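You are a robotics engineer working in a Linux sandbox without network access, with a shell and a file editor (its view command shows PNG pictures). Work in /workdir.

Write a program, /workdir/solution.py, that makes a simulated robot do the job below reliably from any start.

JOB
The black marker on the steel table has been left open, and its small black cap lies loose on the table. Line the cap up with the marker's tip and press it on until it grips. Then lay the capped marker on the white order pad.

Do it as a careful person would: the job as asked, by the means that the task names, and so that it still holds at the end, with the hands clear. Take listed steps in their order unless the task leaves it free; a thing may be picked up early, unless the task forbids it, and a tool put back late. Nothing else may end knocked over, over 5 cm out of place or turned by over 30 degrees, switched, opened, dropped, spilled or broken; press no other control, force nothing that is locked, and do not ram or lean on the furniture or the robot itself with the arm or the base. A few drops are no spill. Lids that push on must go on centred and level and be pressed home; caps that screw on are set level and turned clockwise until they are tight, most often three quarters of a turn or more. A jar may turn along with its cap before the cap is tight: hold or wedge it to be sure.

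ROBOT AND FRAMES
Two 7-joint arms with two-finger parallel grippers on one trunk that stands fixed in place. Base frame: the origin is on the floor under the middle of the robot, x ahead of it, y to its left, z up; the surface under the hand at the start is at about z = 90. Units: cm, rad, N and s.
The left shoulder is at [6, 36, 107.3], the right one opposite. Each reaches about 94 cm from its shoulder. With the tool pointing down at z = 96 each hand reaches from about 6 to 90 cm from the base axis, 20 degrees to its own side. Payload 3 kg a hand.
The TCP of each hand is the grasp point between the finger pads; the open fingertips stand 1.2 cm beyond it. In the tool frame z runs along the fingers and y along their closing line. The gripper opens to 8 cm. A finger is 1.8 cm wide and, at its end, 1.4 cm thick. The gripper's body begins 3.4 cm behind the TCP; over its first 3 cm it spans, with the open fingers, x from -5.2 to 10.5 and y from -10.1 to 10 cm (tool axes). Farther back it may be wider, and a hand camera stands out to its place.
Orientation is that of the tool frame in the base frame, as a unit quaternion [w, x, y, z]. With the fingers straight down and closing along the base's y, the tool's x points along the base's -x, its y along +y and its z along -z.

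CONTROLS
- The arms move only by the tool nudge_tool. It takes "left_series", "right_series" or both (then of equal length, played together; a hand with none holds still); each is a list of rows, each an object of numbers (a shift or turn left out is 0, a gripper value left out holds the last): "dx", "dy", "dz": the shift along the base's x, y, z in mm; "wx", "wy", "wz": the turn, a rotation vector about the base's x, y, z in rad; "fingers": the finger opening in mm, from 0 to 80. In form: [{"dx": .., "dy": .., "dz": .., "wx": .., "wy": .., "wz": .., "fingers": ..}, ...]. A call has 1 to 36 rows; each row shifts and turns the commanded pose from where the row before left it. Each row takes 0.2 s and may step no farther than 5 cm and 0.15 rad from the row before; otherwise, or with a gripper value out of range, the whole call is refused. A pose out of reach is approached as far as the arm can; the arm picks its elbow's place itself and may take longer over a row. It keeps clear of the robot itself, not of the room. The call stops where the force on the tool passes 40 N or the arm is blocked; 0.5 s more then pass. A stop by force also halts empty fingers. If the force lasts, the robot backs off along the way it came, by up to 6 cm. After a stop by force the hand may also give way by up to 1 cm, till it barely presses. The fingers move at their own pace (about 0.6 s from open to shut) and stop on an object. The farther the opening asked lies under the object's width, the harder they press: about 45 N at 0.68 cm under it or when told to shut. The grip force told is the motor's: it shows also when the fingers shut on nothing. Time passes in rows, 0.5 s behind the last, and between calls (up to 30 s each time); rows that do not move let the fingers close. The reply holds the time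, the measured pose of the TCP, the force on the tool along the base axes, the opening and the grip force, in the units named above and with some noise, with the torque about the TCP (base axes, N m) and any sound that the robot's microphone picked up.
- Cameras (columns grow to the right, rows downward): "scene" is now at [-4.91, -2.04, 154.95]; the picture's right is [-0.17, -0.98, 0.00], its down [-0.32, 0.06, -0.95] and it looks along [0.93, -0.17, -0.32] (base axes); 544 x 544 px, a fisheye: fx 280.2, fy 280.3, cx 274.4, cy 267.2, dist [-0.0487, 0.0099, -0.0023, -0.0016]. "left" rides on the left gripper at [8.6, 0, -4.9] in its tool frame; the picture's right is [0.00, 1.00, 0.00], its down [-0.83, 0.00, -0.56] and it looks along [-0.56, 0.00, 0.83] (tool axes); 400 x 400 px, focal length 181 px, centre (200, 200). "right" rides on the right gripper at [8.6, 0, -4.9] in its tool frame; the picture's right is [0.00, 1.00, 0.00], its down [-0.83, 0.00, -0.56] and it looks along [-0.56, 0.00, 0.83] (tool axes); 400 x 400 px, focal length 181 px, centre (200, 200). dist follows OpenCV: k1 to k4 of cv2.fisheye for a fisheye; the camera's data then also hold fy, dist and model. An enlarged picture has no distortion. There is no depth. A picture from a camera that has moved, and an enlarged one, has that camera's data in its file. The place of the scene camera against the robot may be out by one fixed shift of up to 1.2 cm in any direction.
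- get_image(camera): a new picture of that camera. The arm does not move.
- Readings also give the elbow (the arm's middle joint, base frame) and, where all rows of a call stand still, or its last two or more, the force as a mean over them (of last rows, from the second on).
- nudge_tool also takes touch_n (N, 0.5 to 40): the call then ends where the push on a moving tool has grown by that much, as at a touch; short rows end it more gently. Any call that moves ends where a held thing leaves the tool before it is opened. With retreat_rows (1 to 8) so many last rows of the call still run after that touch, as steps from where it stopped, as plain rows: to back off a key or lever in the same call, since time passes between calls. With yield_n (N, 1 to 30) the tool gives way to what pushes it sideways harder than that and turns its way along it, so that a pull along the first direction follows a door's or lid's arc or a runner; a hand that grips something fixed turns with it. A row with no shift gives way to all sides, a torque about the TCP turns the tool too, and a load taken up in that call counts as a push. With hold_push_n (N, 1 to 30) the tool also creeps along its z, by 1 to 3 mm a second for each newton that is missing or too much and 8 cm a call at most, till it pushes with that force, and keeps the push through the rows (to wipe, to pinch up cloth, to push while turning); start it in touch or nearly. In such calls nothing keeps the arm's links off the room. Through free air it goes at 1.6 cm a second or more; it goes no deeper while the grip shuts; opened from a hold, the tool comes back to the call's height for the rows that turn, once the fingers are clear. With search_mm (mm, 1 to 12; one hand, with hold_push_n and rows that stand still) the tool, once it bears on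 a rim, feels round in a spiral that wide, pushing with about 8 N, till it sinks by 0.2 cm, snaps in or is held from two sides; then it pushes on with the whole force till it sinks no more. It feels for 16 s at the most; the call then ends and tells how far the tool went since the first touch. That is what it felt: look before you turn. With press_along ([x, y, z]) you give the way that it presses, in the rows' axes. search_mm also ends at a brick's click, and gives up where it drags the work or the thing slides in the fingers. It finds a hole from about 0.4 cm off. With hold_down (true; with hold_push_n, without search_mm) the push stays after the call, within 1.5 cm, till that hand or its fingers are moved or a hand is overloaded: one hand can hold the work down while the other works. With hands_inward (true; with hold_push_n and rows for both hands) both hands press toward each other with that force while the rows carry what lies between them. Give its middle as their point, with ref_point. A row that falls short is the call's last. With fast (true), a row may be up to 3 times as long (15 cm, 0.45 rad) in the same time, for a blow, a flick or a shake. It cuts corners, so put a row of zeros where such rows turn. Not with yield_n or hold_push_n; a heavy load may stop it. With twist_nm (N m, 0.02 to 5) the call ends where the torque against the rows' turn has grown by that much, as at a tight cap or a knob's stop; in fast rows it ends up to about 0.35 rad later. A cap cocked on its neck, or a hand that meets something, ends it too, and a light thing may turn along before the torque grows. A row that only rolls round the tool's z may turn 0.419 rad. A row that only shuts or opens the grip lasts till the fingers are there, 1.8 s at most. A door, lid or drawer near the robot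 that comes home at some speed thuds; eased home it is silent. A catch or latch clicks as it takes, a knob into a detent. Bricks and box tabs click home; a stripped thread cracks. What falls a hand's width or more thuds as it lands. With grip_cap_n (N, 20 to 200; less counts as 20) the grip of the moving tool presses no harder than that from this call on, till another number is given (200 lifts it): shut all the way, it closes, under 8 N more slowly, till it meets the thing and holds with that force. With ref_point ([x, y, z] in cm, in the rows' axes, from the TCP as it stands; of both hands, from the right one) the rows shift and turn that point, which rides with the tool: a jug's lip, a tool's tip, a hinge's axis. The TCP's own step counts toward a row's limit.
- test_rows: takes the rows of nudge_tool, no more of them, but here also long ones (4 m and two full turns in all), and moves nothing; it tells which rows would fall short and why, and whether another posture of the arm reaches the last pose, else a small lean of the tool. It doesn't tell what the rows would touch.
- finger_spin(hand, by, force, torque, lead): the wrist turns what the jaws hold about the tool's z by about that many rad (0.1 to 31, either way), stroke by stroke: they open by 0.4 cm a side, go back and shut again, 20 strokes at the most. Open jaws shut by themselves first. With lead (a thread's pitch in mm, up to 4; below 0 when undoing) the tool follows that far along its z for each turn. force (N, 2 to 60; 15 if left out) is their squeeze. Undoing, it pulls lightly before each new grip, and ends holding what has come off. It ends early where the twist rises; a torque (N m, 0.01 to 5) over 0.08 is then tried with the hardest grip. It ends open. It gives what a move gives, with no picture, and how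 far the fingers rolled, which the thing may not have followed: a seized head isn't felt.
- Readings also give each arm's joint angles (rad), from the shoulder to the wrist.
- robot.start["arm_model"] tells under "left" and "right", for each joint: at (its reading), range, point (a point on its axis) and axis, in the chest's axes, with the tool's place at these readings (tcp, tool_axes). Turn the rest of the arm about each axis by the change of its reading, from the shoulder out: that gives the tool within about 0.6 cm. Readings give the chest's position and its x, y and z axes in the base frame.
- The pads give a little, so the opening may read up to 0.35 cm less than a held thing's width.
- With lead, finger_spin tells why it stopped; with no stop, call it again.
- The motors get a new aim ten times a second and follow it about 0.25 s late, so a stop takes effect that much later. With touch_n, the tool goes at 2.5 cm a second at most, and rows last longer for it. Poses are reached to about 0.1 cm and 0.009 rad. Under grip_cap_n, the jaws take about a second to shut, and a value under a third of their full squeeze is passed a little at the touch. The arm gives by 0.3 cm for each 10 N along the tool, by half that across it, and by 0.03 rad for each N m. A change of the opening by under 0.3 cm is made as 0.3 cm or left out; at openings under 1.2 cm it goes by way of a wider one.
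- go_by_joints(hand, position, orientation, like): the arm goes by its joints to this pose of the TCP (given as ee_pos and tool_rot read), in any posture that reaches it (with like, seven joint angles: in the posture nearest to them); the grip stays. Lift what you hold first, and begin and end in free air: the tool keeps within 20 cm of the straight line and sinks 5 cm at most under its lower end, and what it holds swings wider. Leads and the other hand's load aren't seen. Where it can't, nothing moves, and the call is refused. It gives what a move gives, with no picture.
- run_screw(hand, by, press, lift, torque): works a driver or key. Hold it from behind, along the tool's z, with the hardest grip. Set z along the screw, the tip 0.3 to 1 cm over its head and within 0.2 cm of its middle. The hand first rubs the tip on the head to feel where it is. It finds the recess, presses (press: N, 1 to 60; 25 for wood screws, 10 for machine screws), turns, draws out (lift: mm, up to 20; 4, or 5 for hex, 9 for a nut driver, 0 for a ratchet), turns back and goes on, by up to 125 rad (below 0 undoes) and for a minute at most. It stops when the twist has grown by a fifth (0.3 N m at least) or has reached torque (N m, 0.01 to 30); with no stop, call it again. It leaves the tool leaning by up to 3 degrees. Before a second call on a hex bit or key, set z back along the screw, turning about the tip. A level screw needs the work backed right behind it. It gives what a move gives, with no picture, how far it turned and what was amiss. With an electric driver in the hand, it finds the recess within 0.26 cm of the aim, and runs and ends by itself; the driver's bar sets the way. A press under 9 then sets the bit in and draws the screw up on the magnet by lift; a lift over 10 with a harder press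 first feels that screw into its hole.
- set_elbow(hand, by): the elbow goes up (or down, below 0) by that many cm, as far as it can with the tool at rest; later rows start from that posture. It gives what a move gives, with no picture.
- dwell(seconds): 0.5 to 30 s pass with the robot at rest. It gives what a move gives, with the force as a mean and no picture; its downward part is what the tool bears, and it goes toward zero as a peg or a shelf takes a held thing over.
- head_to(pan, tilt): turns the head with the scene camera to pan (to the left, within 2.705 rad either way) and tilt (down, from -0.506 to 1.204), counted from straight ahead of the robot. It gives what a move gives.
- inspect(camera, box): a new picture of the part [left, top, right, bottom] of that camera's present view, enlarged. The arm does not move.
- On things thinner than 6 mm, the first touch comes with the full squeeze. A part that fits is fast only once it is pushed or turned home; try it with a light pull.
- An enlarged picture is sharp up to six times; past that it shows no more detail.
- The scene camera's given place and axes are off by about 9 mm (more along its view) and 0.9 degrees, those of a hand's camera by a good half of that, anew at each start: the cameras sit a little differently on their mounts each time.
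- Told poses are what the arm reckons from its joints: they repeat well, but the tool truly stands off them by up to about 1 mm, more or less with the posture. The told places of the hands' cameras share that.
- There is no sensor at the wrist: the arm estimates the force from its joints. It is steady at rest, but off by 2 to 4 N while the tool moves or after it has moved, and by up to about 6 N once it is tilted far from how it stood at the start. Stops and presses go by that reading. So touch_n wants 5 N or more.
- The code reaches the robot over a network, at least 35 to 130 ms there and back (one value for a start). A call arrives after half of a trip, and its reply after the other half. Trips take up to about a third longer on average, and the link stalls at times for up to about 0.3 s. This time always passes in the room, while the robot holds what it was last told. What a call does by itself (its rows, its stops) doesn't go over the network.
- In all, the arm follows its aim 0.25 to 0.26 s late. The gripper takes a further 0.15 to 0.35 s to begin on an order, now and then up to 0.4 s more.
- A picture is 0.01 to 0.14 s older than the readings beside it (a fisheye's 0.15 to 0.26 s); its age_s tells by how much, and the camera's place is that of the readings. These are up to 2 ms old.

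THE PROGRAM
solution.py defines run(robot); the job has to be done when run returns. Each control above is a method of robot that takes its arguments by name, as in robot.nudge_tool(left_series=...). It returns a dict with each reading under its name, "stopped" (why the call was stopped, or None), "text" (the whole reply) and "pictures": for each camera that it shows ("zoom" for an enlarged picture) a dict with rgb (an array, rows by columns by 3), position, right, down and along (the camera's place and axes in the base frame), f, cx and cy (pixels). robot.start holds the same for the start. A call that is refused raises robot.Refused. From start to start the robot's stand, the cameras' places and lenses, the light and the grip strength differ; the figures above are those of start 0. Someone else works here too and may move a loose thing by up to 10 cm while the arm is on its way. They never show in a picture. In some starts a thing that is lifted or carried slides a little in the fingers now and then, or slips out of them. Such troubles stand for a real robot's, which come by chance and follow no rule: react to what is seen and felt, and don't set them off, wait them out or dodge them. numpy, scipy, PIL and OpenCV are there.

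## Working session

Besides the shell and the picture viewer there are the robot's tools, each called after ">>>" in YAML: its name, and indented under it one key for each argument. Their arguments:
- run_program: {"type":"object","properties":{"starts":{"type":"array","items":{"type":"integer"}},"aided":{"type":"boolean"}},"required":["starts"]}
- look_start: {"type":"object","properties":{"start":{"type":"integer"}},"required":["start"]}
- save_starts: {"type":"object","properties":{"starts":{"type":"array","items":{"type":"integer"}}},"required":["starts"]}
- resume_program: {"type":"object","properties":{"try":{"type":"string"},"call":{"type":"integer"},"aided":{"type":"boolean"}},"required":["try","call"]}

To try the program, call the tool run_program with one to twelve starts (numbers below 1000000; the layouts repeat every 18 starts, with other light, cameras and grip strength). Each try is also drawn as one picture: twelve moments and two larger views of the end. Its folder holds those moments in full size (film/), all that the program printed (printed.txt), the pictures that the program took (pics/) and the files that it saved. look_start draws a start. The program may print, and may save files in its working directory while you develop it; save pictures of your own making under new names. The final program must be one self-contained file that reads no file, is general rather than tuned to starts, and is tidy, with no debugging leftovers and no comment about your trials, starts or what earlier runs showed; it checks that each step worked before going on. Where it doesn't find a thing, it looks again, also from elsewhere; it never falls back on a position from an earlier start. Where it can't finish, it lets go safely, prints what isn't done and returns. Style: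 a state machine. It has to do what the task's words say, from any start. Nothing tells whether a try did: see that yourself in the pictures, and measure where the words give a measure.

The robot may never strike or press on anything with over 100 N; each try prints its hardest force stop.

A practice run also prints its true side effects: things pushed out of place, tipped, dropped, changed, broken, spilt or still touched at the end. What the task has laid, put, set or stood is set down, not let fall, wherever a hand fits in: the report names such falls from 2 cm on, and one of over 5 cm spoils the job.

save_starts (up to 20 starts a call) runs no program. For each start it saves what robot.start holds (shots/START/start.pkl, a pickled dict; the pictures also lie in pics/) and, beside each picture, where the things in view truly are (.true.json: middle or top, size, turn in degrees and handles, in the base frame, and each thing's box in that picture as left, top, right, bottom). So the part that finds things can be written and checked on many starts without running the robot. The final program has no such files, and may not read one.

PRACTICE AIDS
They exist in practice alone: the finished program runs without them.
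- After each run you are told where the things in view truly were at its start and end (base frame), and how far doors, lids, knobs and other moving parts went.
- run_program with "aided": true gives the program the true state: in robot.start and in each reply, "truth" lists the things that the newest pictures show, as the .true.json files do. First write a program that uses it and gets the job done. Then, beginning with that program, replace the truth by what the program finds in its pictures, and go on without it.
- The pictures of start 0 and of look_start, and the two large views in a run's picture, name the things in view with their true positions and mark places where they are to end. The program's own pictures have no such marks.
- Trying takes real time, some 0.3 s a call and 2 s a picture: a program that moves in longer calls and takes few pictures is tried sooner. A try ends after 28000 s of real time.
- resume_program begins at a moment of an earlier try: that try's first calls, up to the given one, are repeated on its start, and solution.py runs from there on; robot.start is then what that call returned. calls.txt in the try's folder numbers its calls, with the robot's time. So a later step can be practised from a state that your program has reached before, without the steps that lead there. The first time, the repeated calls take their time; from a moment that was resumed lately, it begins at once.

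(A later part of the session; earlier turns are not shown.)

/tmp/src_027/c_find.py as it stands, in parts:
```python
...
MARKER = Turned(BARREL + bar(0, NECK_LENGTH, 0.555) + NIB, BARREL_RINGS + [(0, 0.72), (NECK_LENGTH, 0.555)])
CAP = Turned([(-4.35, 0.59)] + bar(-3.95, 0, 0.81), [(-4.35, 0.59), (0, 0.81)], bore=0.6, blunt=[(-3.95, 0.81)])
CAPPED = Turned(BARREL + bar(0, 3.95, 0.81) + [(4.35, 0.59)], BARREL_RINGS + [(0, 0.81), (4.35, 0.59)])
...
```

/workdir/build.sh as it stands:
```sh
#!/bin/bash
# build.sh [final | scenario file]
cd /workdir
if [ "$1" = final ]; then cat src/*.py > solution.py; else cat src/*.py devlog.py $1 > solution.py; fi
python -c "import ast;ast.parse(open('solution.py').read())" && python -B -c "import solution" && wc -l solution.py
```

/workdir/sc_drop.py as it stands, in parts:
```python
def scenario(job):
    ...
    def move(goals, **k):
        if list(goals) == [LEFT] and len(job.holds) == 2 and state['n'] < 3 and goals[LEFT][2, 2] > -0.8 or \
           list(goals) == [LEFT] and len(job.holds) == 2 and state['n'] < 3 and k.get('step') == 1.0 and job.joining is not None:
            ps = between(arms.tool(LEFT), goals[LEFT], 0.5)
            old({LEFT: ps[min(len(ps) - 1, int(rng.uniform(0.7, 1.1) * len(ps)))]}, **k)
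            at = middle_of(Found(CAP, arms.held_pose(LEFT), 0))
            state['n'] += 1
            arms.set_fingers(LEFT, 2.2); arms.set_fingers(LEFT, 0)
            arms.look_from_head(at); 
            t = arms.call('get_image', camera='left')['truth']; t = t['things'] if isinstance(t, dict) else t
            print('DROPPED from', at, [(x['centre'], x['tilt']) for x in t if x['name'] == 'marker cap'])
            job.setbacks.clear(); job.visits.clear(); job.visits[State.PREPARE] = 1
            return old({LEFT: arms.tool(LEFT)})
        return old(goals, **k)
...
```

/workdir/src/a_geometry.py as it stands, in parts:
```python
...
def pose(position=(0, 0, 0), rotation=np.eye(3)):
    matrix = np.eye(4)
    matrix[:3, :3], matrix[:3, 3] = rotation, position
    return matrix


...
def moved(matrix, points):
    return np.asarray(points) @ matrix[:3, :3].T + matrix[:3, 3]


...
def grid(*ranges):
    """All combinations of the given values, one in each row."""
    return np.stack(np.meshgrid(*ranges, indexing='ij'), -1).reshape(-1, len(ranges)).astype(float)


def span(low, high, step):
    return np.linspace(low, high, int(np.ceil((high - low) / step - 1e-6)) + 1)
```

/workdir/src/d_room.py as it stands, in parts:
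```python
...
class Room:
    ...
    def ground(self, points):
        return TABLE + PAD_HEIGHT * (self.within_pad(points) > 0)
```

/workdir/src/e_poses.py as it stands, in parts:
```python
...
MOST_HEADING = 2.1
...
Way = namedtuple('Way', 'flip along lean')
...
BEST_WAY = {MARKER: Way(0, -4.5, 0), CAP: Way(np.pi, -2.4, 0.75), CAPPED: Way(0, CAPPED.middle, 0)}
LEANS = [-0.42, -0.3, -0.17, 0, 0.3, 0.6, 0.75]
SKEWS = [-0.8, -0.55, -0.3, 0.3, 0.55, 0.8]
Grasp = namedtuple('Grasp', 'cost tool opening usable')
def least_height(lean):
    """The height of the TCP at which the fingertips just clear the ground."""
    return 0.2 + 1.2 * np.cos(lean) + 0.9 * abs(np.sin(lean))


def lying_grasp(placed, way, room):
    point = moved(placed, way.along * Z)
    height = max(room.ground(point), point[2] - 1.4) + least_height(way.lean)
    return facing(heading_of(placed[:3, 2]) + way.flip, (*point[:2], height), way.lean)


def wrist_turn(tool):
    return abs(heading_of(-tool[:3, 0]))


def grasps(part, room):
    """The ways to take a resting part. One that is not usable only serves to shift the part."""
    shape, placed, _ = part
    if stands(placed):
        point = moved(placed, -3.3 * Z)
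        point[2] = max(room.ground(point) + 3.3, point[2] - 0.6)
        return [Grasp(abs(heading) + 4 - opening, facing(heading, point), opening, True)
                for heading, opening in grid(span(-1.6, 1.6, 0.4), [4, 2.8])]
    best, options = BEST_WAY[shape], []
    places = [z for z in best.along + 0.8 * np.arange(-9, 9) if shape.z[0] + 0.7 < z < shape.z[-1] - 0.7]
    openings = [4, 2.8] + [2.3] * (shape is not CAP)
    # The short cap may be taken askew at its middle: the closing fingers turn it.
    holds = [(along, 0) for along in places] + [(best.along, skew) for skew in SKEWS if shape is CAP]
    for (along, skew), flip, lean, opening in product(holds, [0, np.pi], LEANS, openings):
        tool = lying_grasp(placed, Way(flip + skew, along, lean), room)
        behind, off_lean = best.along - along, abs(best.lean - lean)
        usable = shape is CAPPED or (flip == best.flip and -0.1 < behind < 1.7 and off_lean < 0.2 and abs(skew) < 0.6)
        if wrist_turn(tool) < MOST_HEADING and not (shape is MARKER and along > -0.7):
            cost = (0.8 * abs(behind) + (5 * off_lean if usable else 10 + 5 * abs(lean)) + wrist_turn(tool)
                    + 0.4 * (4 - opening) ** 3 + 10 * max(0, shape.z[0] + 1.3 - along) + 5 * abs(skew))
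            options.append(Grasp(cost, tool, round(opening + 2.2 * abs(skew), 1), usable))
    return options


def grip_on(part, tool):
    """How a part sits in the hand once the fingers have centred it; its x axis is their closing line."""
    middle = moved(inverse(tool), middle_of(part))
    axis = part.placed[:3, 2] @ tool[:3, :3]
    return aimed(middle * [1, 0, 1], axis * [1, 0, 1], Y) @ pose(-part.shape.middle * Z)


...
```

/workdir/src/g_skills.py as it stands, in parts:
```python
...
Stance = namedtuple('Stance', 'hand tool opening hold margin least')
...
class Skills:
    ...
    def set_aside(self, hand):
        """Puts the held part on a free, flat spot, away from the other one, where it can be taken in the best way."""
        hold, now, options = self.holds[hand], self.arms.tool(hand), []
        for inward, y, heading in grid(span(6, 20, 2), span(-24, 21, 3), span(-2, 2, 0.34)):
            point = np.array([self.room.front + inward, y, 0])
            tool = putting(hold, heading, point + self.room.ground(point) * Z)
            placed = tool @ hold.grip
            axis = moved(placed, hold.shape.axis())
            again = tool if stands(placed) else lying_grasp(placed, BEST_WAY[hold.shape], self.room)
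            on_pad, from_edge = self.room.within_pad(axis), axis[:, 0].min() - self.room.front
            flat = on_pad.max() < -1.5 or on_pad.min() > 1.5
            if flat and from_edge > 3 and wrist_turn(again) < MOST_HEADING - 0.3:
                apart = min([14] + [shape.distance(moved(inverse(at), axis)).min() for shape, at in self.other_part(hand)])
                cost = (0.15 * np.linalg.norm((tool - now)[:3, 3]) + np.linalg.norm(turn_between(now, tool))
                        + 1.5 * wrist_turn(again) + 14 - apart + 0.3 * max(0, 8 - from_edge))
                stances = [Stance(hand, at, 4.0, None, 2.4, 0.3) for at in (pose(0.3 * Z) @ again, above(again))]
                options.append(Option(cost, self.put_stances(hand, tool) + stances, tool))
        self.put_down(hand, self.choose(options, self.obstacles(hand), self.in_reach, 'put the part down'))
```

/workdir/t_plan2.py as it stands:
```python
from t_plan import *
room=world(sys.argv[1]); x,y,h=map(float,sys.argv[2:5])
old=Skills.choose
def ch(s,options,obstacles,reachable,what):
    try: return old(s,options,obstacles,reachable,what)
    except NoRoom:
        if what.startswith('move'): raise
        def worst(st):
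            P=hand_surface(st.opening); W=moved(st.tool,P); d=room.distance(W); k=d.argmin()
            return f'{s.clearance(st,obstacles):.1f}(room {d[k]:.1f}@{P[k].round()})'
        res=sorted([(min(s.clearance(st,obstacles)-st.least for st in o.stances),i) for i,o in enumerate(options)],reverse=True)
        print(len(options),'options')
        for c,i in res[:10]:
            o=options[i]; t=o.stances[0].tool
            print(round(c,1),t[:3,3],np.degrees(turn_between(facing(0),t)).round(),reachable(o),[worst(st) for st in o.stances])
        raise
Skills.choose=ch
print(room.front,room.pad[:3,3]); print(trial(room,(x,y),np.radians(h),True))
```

```bash
cd /workdir && (python t_plan2.py 027_start122 58.8 3.2 15; python t_plan2.py 027_start123 62.9 3.3 -174; ) > /tmp/o1 & (cd /workdir; python t_plan2.py 027_start123 58.3 15.3 -156;  python t_plan2.py 027_start123 64.8 7.2 -93; python t_plan2.py 027_start127 70.5 2.9 0) > /tmp/o2; wait; cat /tmp/o1 /tmp/o2 | cut -c1-220
```

```text
54.18532325744629 [66.48 11.5  91.07]
grasp 11.54179938779915 [60.13  3.56 92.15] [ 0.  0. 15.] 4.0 False 1.5000000000000568
350 options
-0.9 [60.05  7.63 93.2 ] [ -0.  -0. -95.] True ['1.2(room 1.2@[-2. 10. -7.])', '1.2(room 1.2@[-2. 10. -9.])', '-0.6(room -0.6@[ -7.  -5. -14.])', '2.0(room 2.0@[  2. -10.  -4.])']
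-1.1 [60.05 -4.37 92.45] [ -0.  -0. -95.] True ['1.0(room 1.0@[ 2. 10. -4.])', '1.4(room 1.4@[ 2. 10. -5.])', '-0.8(room -0.8@[  2. -10. -10.])', '-0.8(room -0.8@[ -1. -10. -10.])']
-1.3 [62.05  7.63 93.2 ] [ -0.  -0. -95.] True ['-0.6(room -0.6@[-2. 10. -8.])', '-0.6(room -0.6@[-2. 10. -5.])', '-1.0(room -1.0@[ -2. -10. -10.])', '0.4(room 0.4@[  2. -10.  -4.])']
-1.4 [60.05 -7.37 92.45] [ -0.  -0. -95.] True ['0.5(room 0.7@[0. 3. 1.])', '0.5(room 2.7@[0. 3. 1.])', '-1.1(room -1.1@[ -2. -10. -10.])', '-0.8(room -0.8@[ -2. -10. -10.])']
-1.4 [60.05 10.37 93.2 ] [ 0.  0. 95.] True ['3.5(room 3.5@[  2. -10.  -6.])', '3.5(room 3.5@[  2. -10.  -9.])', '-1.1(room -1.1@[ -2.  10. -10.])', '-0.2(room -0.2@[ -2.  10. -10.])']
-1.8 [59.61 10.75 93.2 ] [  -0.   -0. -115.] True ['3.1(room 3.1@[ -1.  10. -10.])', '3.1(room 3.1@[-1. 10. -8.])', '-1.5(room -1.5@[ -7.  -2. -14.])', '0.5(room 0.5@[ -7.  -8. -10.])']
-1.8 [59.61 10.25 93.2 ] [  0.   0. 115.] True ['3.5(room 3.5@[ -2. -10.  -6.])', '3.5(room 3.5@[ -2. -10.  -4.])', '-1.5(room -1.5@[ -2.  10. -10.])', '1.1(room 1.1@[ -2.  10. -10.])']
-1.8 [59.61 22.25 92.45] [  0.   0. 115.] True ['-1.5(room -1.5@[ 1. -9. -4.])', '-1.5(room -1.5@[ 1. -9. -4.])', '-1.5(room -1.5@[-2. 10. -9.])', '-1.5(room -1.5@[ 1.  9. -4.])']
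-1.9 [62.05 22.37 92.45] [ 0.  0. 95.] True ['-1.5(room -1.5@[-2. -6. -7.])', '-1.5(room -1.5@[-2. -6. -4.])', '-1.6(room -1.6@[ 1. 10. -6.])', '-1.3(room -1.3@[-2. 10. -5.])']
-2.0 [60.05 22.37 92.45] [ 0.  0. 95.] True ['-1.7(room -1.7@[-2. -8. -7.])', '-1.7(room -1.7@[-2. -8. -4.])', '0.4(room 0.4@[ 2. 10. -7.])', '0.3(room 0.3@[ 2.  8. -4.])']
there is no room to put the part down
P0
53.877135009765624 [65.71 11.78 91.11]
grasp 11.384719755119661 [61.53  3.16 92.15] [0. 0. 6.] 4.0 False 1.5000000000000568
put [59.88 12.   91.56] 84.5070341448628
grasp 2.4166666666666665 [59.86 11.78 92.45] [ 29.  26. -92.] 4.0 True 1.318806568799573
2
53.877135009765624 [65.71 11.78 91.11]
154 options
-1.2 [58.51 15.39 91.4 ] [ 0.  0. 70.] True ['-2.2(room 3.4@[ -7.  -8. -10.])', '5.3(room 5.3@[  2. -10.  -8.])']
-1.2 [58.51 15.39 91.4 ] [ 0.  0. 70.] True ['-2.2(room 3.4@[ -7.  -8. -10.])', '5.3(room 5.3@[  2. -10.  -8.])']
-1.2 [58.51 15.39 91.4 ] [  -0.   -0. -110.] True ['-2.2(room 1.0@[11.  2. -8.])', '-0.9(room -0.9@[11.  2. -4.])']
-1.2 [58.51 15.39 91.4 ] [  -0.   -0. -110.] True ['-2.2(room 1.0@[11.  2. -8.])', '-0.9(room -0.9@[11.  2. -4.])']
-1.2 [58.51 15.39 91.4 ] [ 0.  0. 56.] True ['-2.2(room 3.2@[ -7.  -8. -10.])', '5.9(room 5.9@[ -2. -10.  -9.])']
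-1.2 [58.51 15.39 91.4 ] [ 0.  0. 56.] True ['-2.2(room 3.2@[ -7.  -8. -10.])', '5.9(room 5.9@[ -2. -10.  -9.])']
-1.2 [58.51 15.39 91.4 ] [ 0.  0. 41.] True ['-2.2(room 4.5@[ -7.  -6. -10.])', '6.8(room 6.8@[ -2. -10.  -9.])']
-1.2 [58.51 15.39 91.4 ] [ 0.  0. 41.] True ['-2.2(room 4.5@[ -7.  -6. -10.])', '6.8(room 6.8@[ -2. -10.  -9.])']
-1.2 [58.51 15.39 91.4 ] [0. 0. 7.] True ['-2.2(room 5.0@[-2. 10. -5.])', '7.2(room 7.3@[-2. 10. -5.])']
-1.2 [58.51 15.39 91.4 ] [0. 0. 7.] True ['-2.2(room 5.0@[-2. 10. -5.])', '7.2(room 7.3@[-2. 10. -5.])']
there is no room to take the part with the left hand
T0
53.877135009765624 [65.71 11.78 91.11]
grasp 13.823156204354726 [64.81  7.42 92.15] [  0.   0. -61.] 5.2 False 1.5000000000000568
353 options
-0.9 [59.9   9.19 92.45] [ -0.  -0. -95.] True ['1.7(room 1.7@[-2. 10. -4.])', '1.8(room 1.8@[ -2.  10. -10.])', '-0.6(room -0.6@[ -7.  -5. -14.])', '1.8(room 1.8@[  2. -10.  -4.])']
-0.9 [59.9  -2.81 91.7 ] [ -0.  -0. -95.] True ['1.1(room 1.1@[ 2. 10. -5.])', '1.1(room 1.1@[ 2. 10. -9.])', '-0.6(room -0.6@[ -2. -10.  -8.])', '-0.5(room -0.5@[ -2. -10. -10.])']
-1.1 [59.9   8.81 92.45] [ 0.  0. 95.] True ['2.2(room 2.2@[  2. -10.  -7.])', '2.2(room 2.2@[  2. -10. -10.])', '-0.8(room -0.8@[ -2.  10. -10.])', '-0.2(room -0.2@[ -2.  10. -10.])']
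-1.1 [59.9  -5.81 91.7 ] [ -0.  -0. -95.] True ['0.8(room 2.2@[ 2. 10. -5.])', '0.8(room 2.6@[ 2. 10. -4.])', '-0.8(room -0.8@[ -2. -10. -10.])', '-0.2(room -0.2@[ -2. -10. -10.])']
-1.1 [59.9  20.81 91.7 ] [ 0.  0. 95.] True ['-0.8(room -0.8@[ -6.  -6. -10.])', '-0.6(room -0.6@[-2. -8. -5.])', '0.6(room 0.7@[ 2. 10. -7.])', '0.3(room 0.3@[ 2.  8. -4.])']
-1.1 [61.9   9.19 92.45] [ -0.  -0. -95.] True ['-0.4(room -0.4@[ -2.  10. -10.])', '-0.4(room -0.4@[ -2.  10. -10.])', '-0.8(room -0.8@[ -2. -10. -10.])', '0.1(room 0.1@[  2. -10.  -4.])']
-1.2 [59.9  -8.81 91.7 ] [ -0.  -0. -95.] True ['-0.9(room 4.4@[ 2. 10. -5.])', '-0.9(room 4.7@[ 2. 10. -4.])', '0.1(room 0.1@[ -2. -10. -10.])', '0.3(room 1.9@[ -2. -10. -10.])']
-1.7 [59.96 12.17 92.45] [  -0.   -0. -115.] True ['2.4(room 2.4@[11.  1. -8.])', '2.4(room 2.4@[11.  1. -4.])', '-1.4(room -1.4@[ -7.  -2. -14.])', '0.8(room 0.8@[ -7.  -8. -10.])']
-1.9 [61.9  -8.81 91.7 ] [ -0.  -0. -95.] True ['-1.4(room 3.5@[ 2. 10. -6.])', '-1.4(room 3.5@[ 2. 10. -4.])', '-1.6(room -1.6@[ -2. -10. -10.])', '-0.8(room -0.6@[ -7.  -8. -14.])']
-1.9 [59.96 20.83 91.7 ] [  0.   0. 115.] True ['-1.6(room -1.6@[-1. -9. -4.])', '-1.6(room -1.6@[-1. -9. -4.])', '-1.5(room -1.5@[-1. 10. -9.])', '-1.6(room -1.6@[ 1.  9. -4.])']
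there is no room to put the part down
P0
59.027072525024415 [70.96 11.65 91.11]
140 options
-1.2 [70.27  2.9  91.4 ] [  0.   0. -17.] True ['-2.2(room -0.7@[-5.  1. -8.])', '1.7(room 1.7@[ -7.  -2. -12.])']
-1.2 [70.27  2.9  91.4 ] [  0.   0. -17.] True ['-2.2(room -0.7@[-5.  1. -8.])', '1.7(room 1.7@[ -7.  -2. -12.])']
-1.2 [70.27  2.9  91.4 ] [  0.   0. -32.] True ['-2.2(room -1.0@[-5.  2. -8.])', '1.8(room 1.8@[-5.  2. -6.])']
-1.2 [70.27  2.9  91.4 ] [  0.   0. -32.] True ['-2.2(room -1.0@[-5.  2. -8.])', '1.8(room 1.8@[-5.  2. -6.])']
-1.2 [70.27  2.9  91.4 ] [  0.   0. -46.] True ['-2.2(room -0.8@[ -4.   3. -11.])', '1.6(room 1.6@[-5.  2. -8.])']
-1.2 [70.27  2.9  91.4 ] [  0.   0. -46.] True ['-2.2(room -0.8@[ -4.   3. -11.])', '1.6(room 1.6@[-5.  2. -8.])']
-1.2 [70.27  2.9  91.4 ] [0. 0. 0.] True ['-2.2(room -1.9@[ -7.  -2. -14.])', '0.1(room 0.1@[ -7.  -2. -12.])']
-1.2 [70.27  2.9  91.4 ] [0. 0. 0.] True ['-2.2(room -1.9@[ -7.  -2. -14.])', '0.1(room 0.1@[ -7.  -2. -12.])']
-1.2 [69.47  2.9  91.4 ] [0. 0. 0.] True ['-2.2(room -1.3@[ -7.  -2. -14.])', '1.0(room 1.0@[ -7.  -2. -12.])']
-1.2 [69.47  2.9  91.4 ] [0. 0. 0.] True ['-2.2(room -1.3@[ -7.  -2. -14.])', '1.0(room 1.0@[ -7.  -2. -12.])']
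there is no room to take the part with the left hand
T0
```

```bash
cd /workdir && python - <<'E'
def sub(f,a,b):
    s=open(f).read(); assert s.count(a)==1,(f,a,s.count(a)); open(f,'w').write(s.replace(a,b))
s=open('src/e_poses.py').read()
i,j=s.index("    best, options = BEST_WAY[shape], []"), s.index("def grip_on")
s=s[:i]+'''    best, options = BEST_WAY[shape], []
    front_end = -0.7 if shape is MARKER else shape.z[-1] - 0.7
    spots = [(z, 0) for z in best.along + 0.8 * np.arange(-9, 9) if shape.z[0] + 0.7 < z < front_end]
    if shape is CAP:  # So short a thing may be taken askew: the closing fingers turn it.
        spots += [(best.along, skew) for skew in SKEWS]
    for (along, skew), flip, lean, width in product(spots, [0, np.pi], LEANS, [4, 2.8] + [2.3] * (shape is not CAP)):
        tool, opening = lying_grasp(placed, Way(flip + skew, along, lean), room), round(width + 2.2 * abs(skew), 1)
        fingertips = moved(tool, grid([-0.9, 0.9], [-opening / 2 - 1.4, opening / 2 + 1.4], [1.2]))
        step_up = max(0, room.ground(fingertips).max() + least_height(lean) - tool[2, 3] - 1e-6)
        behind, off_lean = best.along - along, abs(best.lean - lean)
        suited = flip == best.flip and -0.1 < behind < 1.7 and off_lean < 0.2 and abs(skew) < 0.6
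        usable = (suited or shape is CAPPED) and step_up < 0.4
        cost = (0.8 * abs(behind) + (5 * off_lean if usable else 10 + 5 * abs(lean)) + wrist_turn(tool) + 5 * abs(skew)
                + 0.4 * (4 - width) ** 3 + 10 * max(0, shape.z[0] + 1.3 - along) + 20 * step_up)
        if wrist_turn(tool) < MOST_HEADING:
            options.append(Grasp(cost, pose(step_up * Z) @ tool, opening, usable))
    return options


'''+s[j:]
open('src/e_poses.py','w').write(s)
sub('src/g_skills.py',"grid(span(6, 20, 2), span(-24, 21, 3), span(-2, 2, 0.34))","grid([4.5, *span(6, 20, 2)], span(-24, 21, 2.5), span(-2, 2, 0.2))")
sub('src/g_skills.py',"Stance(hand, at, 4.0, None, 2.4, 0.3) for at in","Stance(hand, at, 4.0, None, 2.4, -0.3) for at in")
E
sed -i "s/        if room.distance(ax).min()>0: break//" t_plan.py
(python t_plan.py 20 027_start122 027_start123 & python t_plan.py 20 027_start126 027_start127; wait)
```

```text
027_start122 {2: 17, 1: 2, 'T0': 1} T0(68.9,14.4,103) 76s
027_start123 {1: 6, 'T0': 2, 2: 12} T0(67.7,14.7,-49) T0(69.4,7.9,103) 61s
{2: 29, 1: 8, 'T0': 3}
027_start126 {2: 17, 1: 2, 'T0': 1} T0(68.7,9.6,103) 74s
027_start127 {1: 5, 'T0': 2, 2: 13} T0(72.9,14.6,-49) T0(74.5,7.8,103) 64s
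{2: 30, 1: 7, 'T0': 3}
```

```bash
cd /workdir && sed -i "s/state\['n'\] < 3/state['n'] < 2/g" sc_drop.py && ./build.sh sc_drop.py
```

```text
1764 solution.py
```

>>> run_program:
  starts: [122,123,124,126,127,128]
  aided: true

```text
start 122: the program ran to its end; ended at 419 s after 436 calls; force stops 0; side effects: none; picture: runs/028_start122/film.png
truly, at the start (base frame, cm): marker middle [69.3, -9.5, 90.7], turned -78.0 degrees; order pad middle [65.8, 11.8, 90.7], turned -66.0 degrees; back wall panel middle [65.4, -34.8, 92.5], turned to -0.1 degrees (shut 83.0, open 0.0); back wall panel middle [65.9, -35.1, 92.4], turned to -0.1 degrees (shut 83.0, open 0.0); stiff spare blank middle [63.6, -36.1, 92.2], turned -62.0 degrees; stiff spare blank middle [63.6, -35.8, 92.0], turned -61.0 degrees; stiff spare blank middle [63.4, -35.9, 91.9], turned -62.0 degrees; corner tab middle [59.9, -24.0, 92.3], turned to -0.0 degrees (shut 89.0, open 0.0); stiff spare blank middle [63.5, -35.9, 91.9], turned -63.0 degrees; corner tab middle [60.3, -23.8, 92.4], turned to -0.0 degrees (shut 89.0, open 0.0); corner tab middle [59.8, -23.5, 92.5], turned to 0.0 degrees (shut 89.0, open 0.0); corner tab middle [60.0, -23.5, 92.5], turned to -0.0 degrees (shut 89.0, open 0.0); corner tab middle [59.6, -23.9, 92.3], turned to 0.0 degrees (shut 89.0, open 0.0); stiff spare blank middle [63.5, -36.3, 91.6], turned -64.0 degrees; stiff spare blank middle [63.5, -35.7, 91.2], turned -62.0 degrees; stiff spare blank middle [63.6, -36.0, 91.3], turned -63.0 degrees
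truly, at the end (base frame, cm): marker middle [64.9, 12.2, 91.5], turned -96.0 degrees; order pad middle [66.0, 11.8, 90.7], turned -66.0 degrees; corner tab middle [43.3, -32.0, 92.5], turned to 0.0 degrees (shut 89.0, open 0.0); corner tab middle [43.5, -31.7, 92.5], turned to 0.0 degrees (shut 89.0, open 0.0); corner tab middle [43.2, -32.5, 92.3], turned to 0.0 degrees (shut 89.0, open 0.0); side wall panel middle [51.6, -27.9, 92.5], turned to -0.0 degrees (shut 80.0, open 0.0); side wall panel middle [51.8, -27.8, 92.5], turned to -0.0 degrees (shut 80.0, open 0.0); box lid middle [62.9, 33.2, 96.1], turned to 98.4 degrees (shut 98.0, open 0.0); front wall panel middle [49.1, -43.1, 92.5], turned to 0.0 degrees (shut 83.0, open 0.0); front wall panel middle [49.0, -43.5, 92.3], turned to 0.0 degrees (shut 83.0, open 0.0); blue-backed box blank middle [57.3, -39.0, 92.5], turned -63.0 degrees; fried-chicken box middle [65.8, 34.4, 95.9], turned -67.0 degrees; corner tab middle [59.8, -23.5, 92.5], turned to 0.0 degrees (shut 89.0, open 0.0); stiff spare blank middle [63.4, -35.9, 91.9], turned -62.0 degrees; stiff spare blank middle [63.6, -35.8, 92.0], turned -61.0 degrees; lid side flap middle [68.5, 25.8, 96.5], turned to 99.4 degrees (shut 104.0, open 0.0)
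truly, parts that move: back wall panel turns from 83 (shut) to 0 (open) degrees: -0.1 at the start, -0.1 to -0.1 on the way, -0.1 at the end; back wall panel turns from 83 (shut) to 0 (open) degrees: -0.1 at the start, -0.1 to -0.1 on the way, -0.1 at the end; corner tab turns from 89 (shut) to 0 (open) degrees: -0 at the start, -0 to -0 on the way, -0 at the end; corner tab turns from 89 (shut) to 0 (open) degrees: -0 at the start, -0 to -0 on the way, -0 at the end; corner tab turns from 89 (shut) to 0 (open) degrees: 0 at the start, 0 to 0 on the way, 0 at the end; corner tab turns from 89 (shut) to 0 (open) degrees: -0 at the start, -0 to -0 on the way, -0 at the end; corner tab turns from 89 (shut) to 0 (open) degrees: 0 at the start, 0 to 0 on the way, 0 at the end; box lid turns from 98 (shut) to 0 (open) degrees: 98.4 at the start, 98.4 to 98.4 on the way, 98.4 at the end

start 123: the program ran to its end; ended at 242 s after 233 calls; force stops 0; side effects: none; picture: runs/028_start123/film.png
truly, at the start (base frame, cm): marker middle [69.3, -9.5, 90.7], turned -78.0 degrees; order pad middle [65.8, 11.8, 90.7], turned -66.0 degrees; box lid middle [62.9, 33.2, 96.1], turned to 98.4 degrees (shut 98.0, open 0.0); lid side flap middle [67.7, -19.8, 92.5], turned to -0.0 degrees (shut 101.0, open 0.0); corner tab middle [60.0, -23.5, 92.5], turned to -0.0 degrees (shut 89.0, open 0.0); corner tab middle [59.8, -23.5, 92.5], turned to 0.0 degrees (shut 89.0, open 0.0); corner tab middle [60.3, -23.8, 92.4], turned to -0.0 degrees (shut 89.0, open 0.0); lid side flap middle [68.0, -20.4, 92.3], turned to -0.0 degrees (shut 101.0, open 0.0); lid side flap middle [67.6, -20.1, 92.3], turned to 0.0 degrees (shut 101.0, open 0.0); corner tab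 middle [59.9, -24.0, 92.3], turned to -0.0 degrees (shut 89.0, open 0.0); corner tab middle [59.6, -23.9, 92.3], turned to 0.0 degrees (shut 89.0, open 0.0); fried-chicken box middle [65.8, 34.4, 95.9], turned -67.0 degrees; back wall panel middle [65.4, -34.8, 92.5], turned to -0.1 degrees (shut 83.0, open 0.0); box lid middle [74.1, -30.3, 92.5], turned to 0.0 degrees (shut 97.0, open 0.0); back wall panel middle [65.9, -35.1, 92.4], turned to -0.1 degrees (shut 83.0, open 0.0); box lid middle [74.3, -30.4, 92.4], turned to 0.0 degrees (shut 97.0, open 0.0)
truly, at the end (base frame, cm): marker middle [63.7, 11.1, 91.5], turned -95.0 degrees; order pad middle [66.0, 11.8, 90.7], turned -66.0 degrees; corner tab middle [43.3, -32.0, 92.5], turned to 0.0 degrees (shut 89.0, open 0.0); corner tab middle [43.5, -31.7, 92.5], turned to 0.0 degrees (shut 89.0, open 0.0); corner tab middle [43.2, -32.5, 92.3], turned to 0.0 degrees (shut 89.0, open 0.0); side wall panel middle [51.6, -27.9, 92.5], turned to -0.0 degrees (shut 80.0, open 0.0); side wall panel middle [51.8, -27.8, 92.5], turned to -0.0 degrees (shut 80.0, open 0.0); box lid middle [62.9, 33.2, 96.1], turned to 98.4 degrees (shut 98.0, open 0.0); front wall panel middle [49.1, -43.1, 92.5], turned to 0.0 degrees (shut 83.0, open 0.0); front wall panel middle [49.0, -43.5, 92.3], turned to 0.0 degrees (shut 83.0, open 0.0); blue-backed box blank middle [57.3, -39.0, 92.5], turned -63.0 degrees; fried-chicken box middle [65.8, 34.4, 95.9], turned -67.0 degrees; corner tab middle [59.8, -23.5, 92.5], turned to 0.0 degrees (shut 89.0, open 0.0); stiff spare blank middle [63.6, -36.1, 92.2], turned -62.0 degrees; stiff spare blank middle [63.4, -35.9, 91.9], turned -62.0 degrees; stiff spare blank middle [63.6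, -35.8, 92.0], turned -61.0 degrees
truly, parts that move: box lid turns from 98 (shut) to 0 (open) degrees: 98.4 at the start, 98.4 to 98.4 on the way, 98.4 at the end; lid side flap turns from 101 (shut) to 0 (open) degrees: -0 at the start, -0 to -0 on the way, -0 at the end; corner tab turns from 89 (shut) to 0 (open) degrees: -0 at the start, -0 to -0 on the way, -0 at the end; corner tab turns from 89 (shut) to 0 (open) degrees: 0 at the start, 0 to 0 on the way, 0 at the end; corner tab turns from 89 (shut) to 0 (open) degrees: -0 at the start, -0 to -0 on the way, -0 at the end; lid side flap turns from 101 (shut) to 0 (open) degrees: -0 at the start, -0 to -0 on the way, -0 at the end; lid side flap turns from 101 (shut) to 0 (open) degrees: 0 at the start, 0 to 0 on the way, 0 at the end; corner tab turns from 89 (shut) to 0 (open) degrees: -0 at the start, -0 to -0 on the way, -0 at the end

start 124: the program ran to its end; ended at 844 s after 1727 calls; force stops 0; side effects: none; picture: runs/028_start124/film.png
truly, at the start (base frame, cm): marker middle [69.3, -9.5, 90.7], turned -78.0 degrees; order pad middle [65.8, 11.8, 90.7], turned -66.0 degrees; box lid middle [62.9, 33.2, 96.1], turned to 98.4 degrees (shut 98.0, open 0.0); fried-chicken box middle [65.8, 34.4, 95.9], turned -67.0 degrees; side wall panel middle [51.6, -27.9, 92.5], turned to -0.0 degrees (shut 80.0, open 0.0); side wall panel middle [51.8, -27.8, 92.5], turned to -0.0 degrees (shut 80.0, open 0.0); side wall panel middle [51.5, -28.4, 92.3], turned to 0.0 degrees (shut 80.0, open 0.0); corner tab middle [59.8, -23.5, 92.5], turned to 0.0 degrees (shut 89.0, open 0.0); corner tab middle [60.0, -23.5, 92.5], turned to -0.0 degrees (shut 89.0, open 0.0); corner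 tab middle [43.5, -31.7, 92.5], turned to 0.0 degrees (shut 89.0, open 0.0); corner tab middle [43.7, -32.1, 92.4], turned to 0.0 degrees (shut 89.0, open 0.0); corner tab middle [43.3, -32.0, 92.5], turned to 0.0 degrees (shut 89.0, open 0.0); corner tab middle [43.2, -32.5, 92.3], turned to 0.0 degrees (shut 89.0, open 0.0); blue-backed box blank middle [57.3, -39.0, 92.5], turned -63.0 degrees; stiff spare blank middle [63.6, -36.1, 92.2], turned -62.0 degrees; stiff spare blank middle [63.4, -35.9, 91.9], turned -62.0 degrees
truly, at the end (base frame, cm): marker middle [63.3, 12.2, 91.5], turned -88.0 degrees; order pad middle [65.8, 11.9, 90.7], turned -66.0 degrees; corner tab middle [43.3, -32.0, 92.5], turned to 0.0 degrees (shut 89.0, open 0.0); corner tab middle [43.5, -31.7, 92.5], turned to 0.0 degrees (shut 89.0, open 0.0); corner tab middle [43.2, -32.5, 92.3], turned to 0.0 degrees (shut 89.0, open 0.0); side wall panel middle [51.6, -27.9, 92.5], turned to -0.0 degrees (shut 80.0, open 0.0); side wall panel middle [51.8, -27.8, 92.5], turned to -0.0 degrees (shut 80.0, open 0.0); box lid middle [62.9, 33.2, 96.1], turned to 98.4 degrees (shut 98.0, open 0.0); front wall panel middle [49.1, -43.1, 92.5], turned to 0.0 degrees (shut 83.0, open 0.0); front wall panel middle [49.0, -43.5, 92.3], turned to 0.0 degrees (shut 83.0, open 0.0); blue-backed box blank middle [57.3, -39.0, 92.5], turned -63.0 degrees; fried-chicken box middle [65.8, 34.4, 95.9], turned -67.0 degrees; corner tab middle [59.8, -23.5, 92.5], turned to 0.0 degrees (shut 89.0, open 0.0); stiff spare blank middle [63.4, -35.9, 91.9], turned -62.0 degrees; stiff spare blank middle [63.6, -35.8, 92.0], turned -61.0 degrees; lid side flap middle [68.5, 25.8, 96.5], turned to 99.4 degrees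 (shut 104.0, open 0.0)
truly, parts that move: box lid turns from 98 (shut) to 0 (open) degrees: 98.4 at the start, 98.4 to 98.4 on the way, 98.4 at the end; side wall panel turns from 80 (shut) to 0 (open) degrees: -0 at the start, -0 to -0 on the way, -0 at the end; side wall panel turns from 80 (shut) to 0 (open) degrees: -0 at the start, -0 to -0 on the way, -0 at the end; side wall panel turns from 80 (shut) to 0 (open) degrees: 0 at the start, 0 to 0 on the way, 0 at the end; corner tab turns from 89 (shut) to 0 (open) degrees: 0 at the start, 0 to 0 on the way, 0 at the end; corner tab turns from 89 (shut) to 0 (open) degrees: -0 at the start, -0 to -0 on the way, -0 at the end; corner tab turns from 89 (shut) to 0 (open) degrees: 0 at the start, 0 to 0 on the way, 0 at the end; corner tab turns from 89 (shut) to 0 (open) degrees: 0 at the start, 0 to 0 on the way, 0 at the end

start 126: the program ran to its end; ended at 930 s after 1188 calls; force stops 0; side effects: marker/cap tipped; picture: runs/028_start126/film.png
truly, at the start (base frame, cm): marker middle [69.3, -14.5, 90.7], turned -78.0 degrees; order pad middle [65.8, 6.8, 90.7], turned -66.0 degrees; box lid middle [62.9, 28.2, 96.1], turned to 98.4 degrees (shut 98.0, open 0.0); fried-chicken box middle [65.8, 29.4, 95.9], turned -67.0 degrees; corner tab middle [59.8, -28.5, 92.5], turned to 0.0 degrees (shut 89.0, open 0.0); corner tab middle [60.0, -28.5, 92.5], turned to -0.0 degrees (shut 89.0, open 0.0); corner tab middle [59.9, -29.0, 92.3], turned to -0.0 degrees (shut 89.0, open 0.0); corner tab middle [59.6, -28.9, 92.3], turned to 0.0 degrees (shut 89.0, open 0.0); lid side flap middle [67.7, -24.8, 92.5], turned to -0.0 degrees (shut 101.0, open 0.0); lid side flap middle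 [67.6, -25.1, 92.3], turned to 0.0 degrees (shut 101.0, open 0.0); lid side flap middle [68.0, -25.4, 92.3], turned to -0.0 degrees (shut 101.0, open 0.0); side wall panel middle [51.8, -32.8, 92.5], turned to -0.0 degrees (shut 80.0, open 0.0); side wall panel middle [52.1, -33.1, 92.4], turned to -0.0 degrees (shut 80.0, open 0.0); side wall panel middle [51.6, -32.9, 92.5], turned to -0.0 degrees (shut 80.0, open 0.0); marker cap middle [62.1, -11.0, 92.1], turned -90.0 degrees; side wall panel middle [51.5, -33.4, 92.3], turned to 0.0 degrees (shut 80.0, open 0.0)
truly, at the end (base frame, cm): marker middle [65.8, -11.5, 90.7], turned -90.0 degrees; order pad middle [65.8, 6.8, 90.7], turned -66.0 degrees; corner tab middle [43.3, -37.0, 92.5], turned to 0.0 degrees (shut 89.0, open 0.0); corner tab middle [43.5, -36.7, 92.5], turned to 0.0 degrees (shut 89.0, open 0.0); side wall panel middle [51.6, -32.9, 92.5], turned to -0.0 degrees (shut 80.0, open 0.0); side wall panel middle [51.8, -32.8, 92.5], turned to -0.0 degrees (shut 80.0, open 0.0); corner tab middle [43.2, -37.5, 92.3], turned to 0.0 degrees (shut 89.0, open 0.0); corner tab middle [59.8, -28.5, 92.5], turned to 0.0 degrees (shut 89.0, open 0.0); front wall panel middle [49.1, -48.1, 92.5], turned to 0.0 degrees (shut 83.0, open 0.0); blue-backed box blank middle [57.3, -44.0, 92.5], turned -63.0 degrees; front wall panel middle [49.0, -48.5, 92.3], turned to 0.0 degrees (shut 83.0, open 0.0); stiff spare blank middle [63.6, -41.1, 92.2], turned -62.0 degrees; stiff spare blank middle [63.4, -40.9, 91.9], turned -62.0 degrees; stiff spare blank middle [63.5, -41.1, 92.0], turned -63.0 degrees; stiff spare blank middle [63.6, -40.8, 92.0], turned -61.0 degrees; stiff spare blank middle [63.5, -40.9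, 91.9], turned -63.0 degrees
truly, parts that move: box lid turns from 98 (shut) to 0 (open) degrees: 98.4 at the start, 98.4 to 98.4 on the way, 98.4 at the end; corner tab turns from 89 (shut) to 0 (open) degrees: 0 at the start, 0 to 0 on the way, 0 at the end; corner tab turns from 89 (shut) to 0 (open) degrees: -0 at the start, -0 to -0 on the way, -0 at the end; corner tab turns from 89 (shut) to 0 (open) degrees: -0 at the start, -0 to -0 on the way, -0 at the end; corner tab turns from 89 (shut) to 0 (open) degrees: 0 at the start, 0 to 0 on the way, 0 at the end; lid side flap turns from 101 (shut) to 0 (open) degrees: -0 at the start, -0 to -0 on the way, -0 at the end; lid side flap turns from 101 (shut) to 0 (open) degrees: 0 at the start, 0 to 0 on the way, 0 at the end; lid side flap turns from 101 (shut) to 0 (open) degrees: -0 at the start, -0 to -0 on the way, -0 at the end

start 127: the program ran to its end; ended at 947 s after 748 calls; force stops 0; side effects: marker/cap tipped; marker/cap on the floor; picture: runs/028_start127/film.png
truly, at the start (base frame, cm): marker middle [74.3, -9.5, 90.7], turned -78.0 degrees; order pad middle [70.8, 11.8, 90.7], turned -66.0 degrees; box lid middle [67.9, 33.2, 96.1], turned to 98.4 degrees (shut 98.0, open 0.0); fried-chicken box middle [70.8, 34.4, 95.9], turned -67.0 degrees; side wall panel middle [56.6, -27.9, 92.5], turned to -0.0 degrees (shut 80.0, open 0.0); side wall panel middle [56.8, -27.8, 92.5], turned to -0.0 degrees (shut 80.0, open 0.0); side wall panel middle [56.5, -28.4, 92.3], turned to 0.0 degrees (shut 80.0, open 0.0); corner tab middle [48.5, -31.7, 92.5], turned to 0.0 degrees (shut 89.0, open 0.0); corner tab middle [48.3, -32.0, 92.5], turned to 0.0 degrees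 (shut 89.0, open 0.0); corner tab middle [48.7, -32.1, 92.4], turned to 0.0 degrees (shut 89.0, open 0.0); corner tab middle [48.2, -32.5, 92.3], turned to 0.0 degrees (shut 89.0, open 0.0); corner tab middle [64.8, -23.5, 92.5], turned to 0.0 degrees (shut 89.0, open 0.0); blue-backed box blank middle [62.3, -39.0, 92.5], turned -63.0 degrees; front wall panel middle [54.1, -43.1, 92.5], turned to 0.0 degrees (shut 83.0, open 0.0); front wall panel middle [54.0, -43.5, 92.3], turned to 0.0 degrees (shut 83.0, open 0.0); stiff spare blank middle [68.4, -35.9, 91.9], turned -62.0 degrees
truly, at the end (base frame, cm): marker middle [70.9, -6.5, 90.7], turned -90.0 degrees; order pad middle [70.8, 11.9, 90.7], turned -66.0 degrees; corner tab middle [48.3, -32.0, 92.5], turned to 0.0 degrees (shut 89.0, open 0.0); corner tab middle [48.5, -31.7, 92.5], turned to 0.0 degrees (shut 89.0, open 0.0); corner tab middle [48.2, -32.5, 92.3], turned to 0.0 degrees (shut 89.0, open 0.0); side wall panel middle [56.6, -27.9, 92.5], turned to -0.0 degrees (shut 80.0, open 0.0); side wall panel middle [56.5, -28.4, 92.3], turned to 0.0 degrees (shut 80.0, open 0.0); side wall panel middle [56.8, -27.8, 92.5], turned to -0.0 degrees (shut 80.0, open 0.0); front wall panel middle [54.1, -43.1, 92.5], turned to 0.0 degrees (shut 83.0, open 0.0); front wall panel middle [54.0, -43.5, 92.3], turned to 0.0 degrees (shut 83.0, open 0.0); blue-backed box blank middle [62.3, -39.0, 92.5], turned -63.0 degrees; box lid middle [67.9, 33.2, 96.1], turned to 98.4 degrees (shut 98.0, open 0.0); corner tab middle [64.8, -23.5, 92.5], turned to 0.0 degrees (shut 89.0, open 0.0); fried-chicken box middle [70.8, 34.4, 95.9], turned -67.0 degrees; stiff spare blank middle [68.6, -36.1, 92.2], turned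 -62.0 degrees; stiff spare blank middle [68.4, -35.9, 91.9], turned -62.0 degrees
truly, parts that move: box lid turns from 98 (shut) to 0 (open) degrees: 98.4 at the start, 98.4 to 98.4 on the way, 98.4 at the end; side wall panel turns from 80 (shut) to 0 (open) degrees: -0 at the start, -0 to -0 on the way, -0 at the end; side wall panel turns from 80 (shut) to 0 (open) degrees: -0 at the start, -0 to -0 on the way, -0 at the end; side wall panel turns from 80 (shut) to 0 (open) degrees: 0 at the start, 0 to 0 on the way, 0 at the end; corner tab turns from 89 (shut) to 0 (open) degrees: 0 at the start, 0 to 0 on the way, 0 at the end; corner tab turns from 89 (shut) to 0 (open) degrees: 0 at the start, 0 to 0 on the way, 0 at the end; corner tab turns from 89 (shut) to 0 (open) degrees: 0 at the start, 0 to 0 on the way, 0 at the end; corner tab turns from 89 (shut) to 0 (open) degrees: 0 at the start, 0 to 0 on the way, 0 at the end

start 128: the program ran to its end; ended at 293 s after 248 calls; force stops 0; side effects: none; picture: runs/028_start128/film.png
truly, at the start (base frame, cm): marker middle [69.3, -9.5, 90.7], turned -78.0 degrees; order pad middle [65.8, 11.8, 90.7], turned -66.0 degrees; box lid middle [62.9, 33.2, 96.1], turned to 98.4 degrees (shut 98.0, open 0.0); corner tab middle [59.8, -23.5, 92.5], turned to 0.0 degrees (shut 89.0, open 0.0); corner tab middle [60.0, -23.5, 92.5], turned to -0.0 degrees (shut 89.0, open 0.0); fried-chicken box middle [65.8, 34.4, 95.9], turned -67.0 degrees; lid side flap middle [67.7, -19.8, 92.5], turned to -0.0 degrees (shut 101.0, open 0.0); lid side flap middle [67.6, -20.1, 92.3], turned to 0.0 degrees (shut 101.0, open 0.0); side wall panel middle [51.8, -27.8, 92.5], turned to -0.0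 degrees (shut 80.0, open 0.0); side wall panel middle [51.6, -27.9, 92.5], turned to -0.0 degrees (shut 80.0, open 0.0); side wall panel middle [52.1, -28.1, 92.4], turned to -0.0 degrees (shut 80.0, open 0.0); side wall panel middle [51.5, -28.4, 92.3], turned to 0.0 degrees (shut 80.0, open 0.0); marker cap middle [62.1, -6.0, 92.1], turned -90.0 degrees; bottle cap middle [75.9, 1.7, 108.5], turned -70.0 degrees; back wall panel middle [65.4, -34.8, 92.5], turned to -0.1 degrees (shut 83.0, open 0.0); stiff spare blank middle [63.6, -35.8, 92.0], turned -61.0 degrees
truly, at the end (base frame, cm): marker middle [63.8, 11.2, 91.5], turned -102.0 degrees; order pad middle [65.9, 11.9, 90.7], turned -66.0 degrees; corner tab middle [43.3, -32.0, 92.5], turned to 0.0 degrees (shut 89.0, open 0.0); corner tab middle [43.5, -31.7, 92.5], turned to 0.0 degrees (shut 89.0, open 0.0); corner tab middle [43.2, -32.5, 92.3], turned to 0.0 degrees (shut 89.0, open 0.0); side wall panel middle [51.6, -27.9, 92.5], turned to -0.0 degrees (shut 80.0, open 0.0); side wall panel middle [51.8, -27.8, 92.5], turned to -0.0 degrees (shut 80.0, open 0.0); box lid middle [62.9, 33.2, 96.1], turned to 98.4 degrees (shut 98.0, open 0.0); front wall panel middle [49.1, -43.1, 92.5], turned to 0.0 degrees (shut 83.0, open 0.0); front wall panel middle [49.0, -43.5, 92.3], turned to 0.0 degrees (shut 83.0, open 0.0); blue-backed box blank middle [57.3, -39.0, 92.5], turned -63.0 degrees; fried-chicken box middle [65.8, 34.4, 95.9], turned -67.0 degrees; corner tab middle [59.8, -23.5, 92.5], turned to 0.0 degrees (shut 89.0, open 0.0); stiff spare blank middle [63.4, -35.9, 91.9], turned -62.0 degrees; stiff spare blank middle [63.6, -35.8, 92.0], turned -61.0 degrees; lid side flap middle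 [68.5, 25.8, 96.5], turned to 99.4 degrees (shut 104.0, open 0.0)
truly, parts that move: box lid turns from 98 (shut) to 0 (open) degrees: 98.4 at the start, 98.4 to 98.4 on the way, 98.4 at the end; corner tab turns from 89 (shut) to 0 (open) degrees: 0 at the start, 0 to 0 on the way, 0 at the end; corner tab turns from 89 (shut) to 0 (open) degrees: -0 at the start, -0 to -0 on the way, -0 at the end; lid side flap turns from 101 (shut) to 0 (open) degrees: -0 at the start, -0 to -0 on the way, -0 at the end; lid side flap turns from 101 (shut) to 0 (open) degrees: 0 at the start, 0 to 0 on the way, 0 at the end; side wall panel turns from 80 (shut) to 0 (open) degrees: -0 at the start, -0 to -0 on the way, -0 at the end; side wall panel turns from 80 (shut) to 0 (open) degrees: -0 at the start, -0 to -0 on the way, -0 at the end; side wall panel turns from 80 (shut) to 0 (open) degrees: -0 at the start, -0 to -0 on the way, -0 at the end
```

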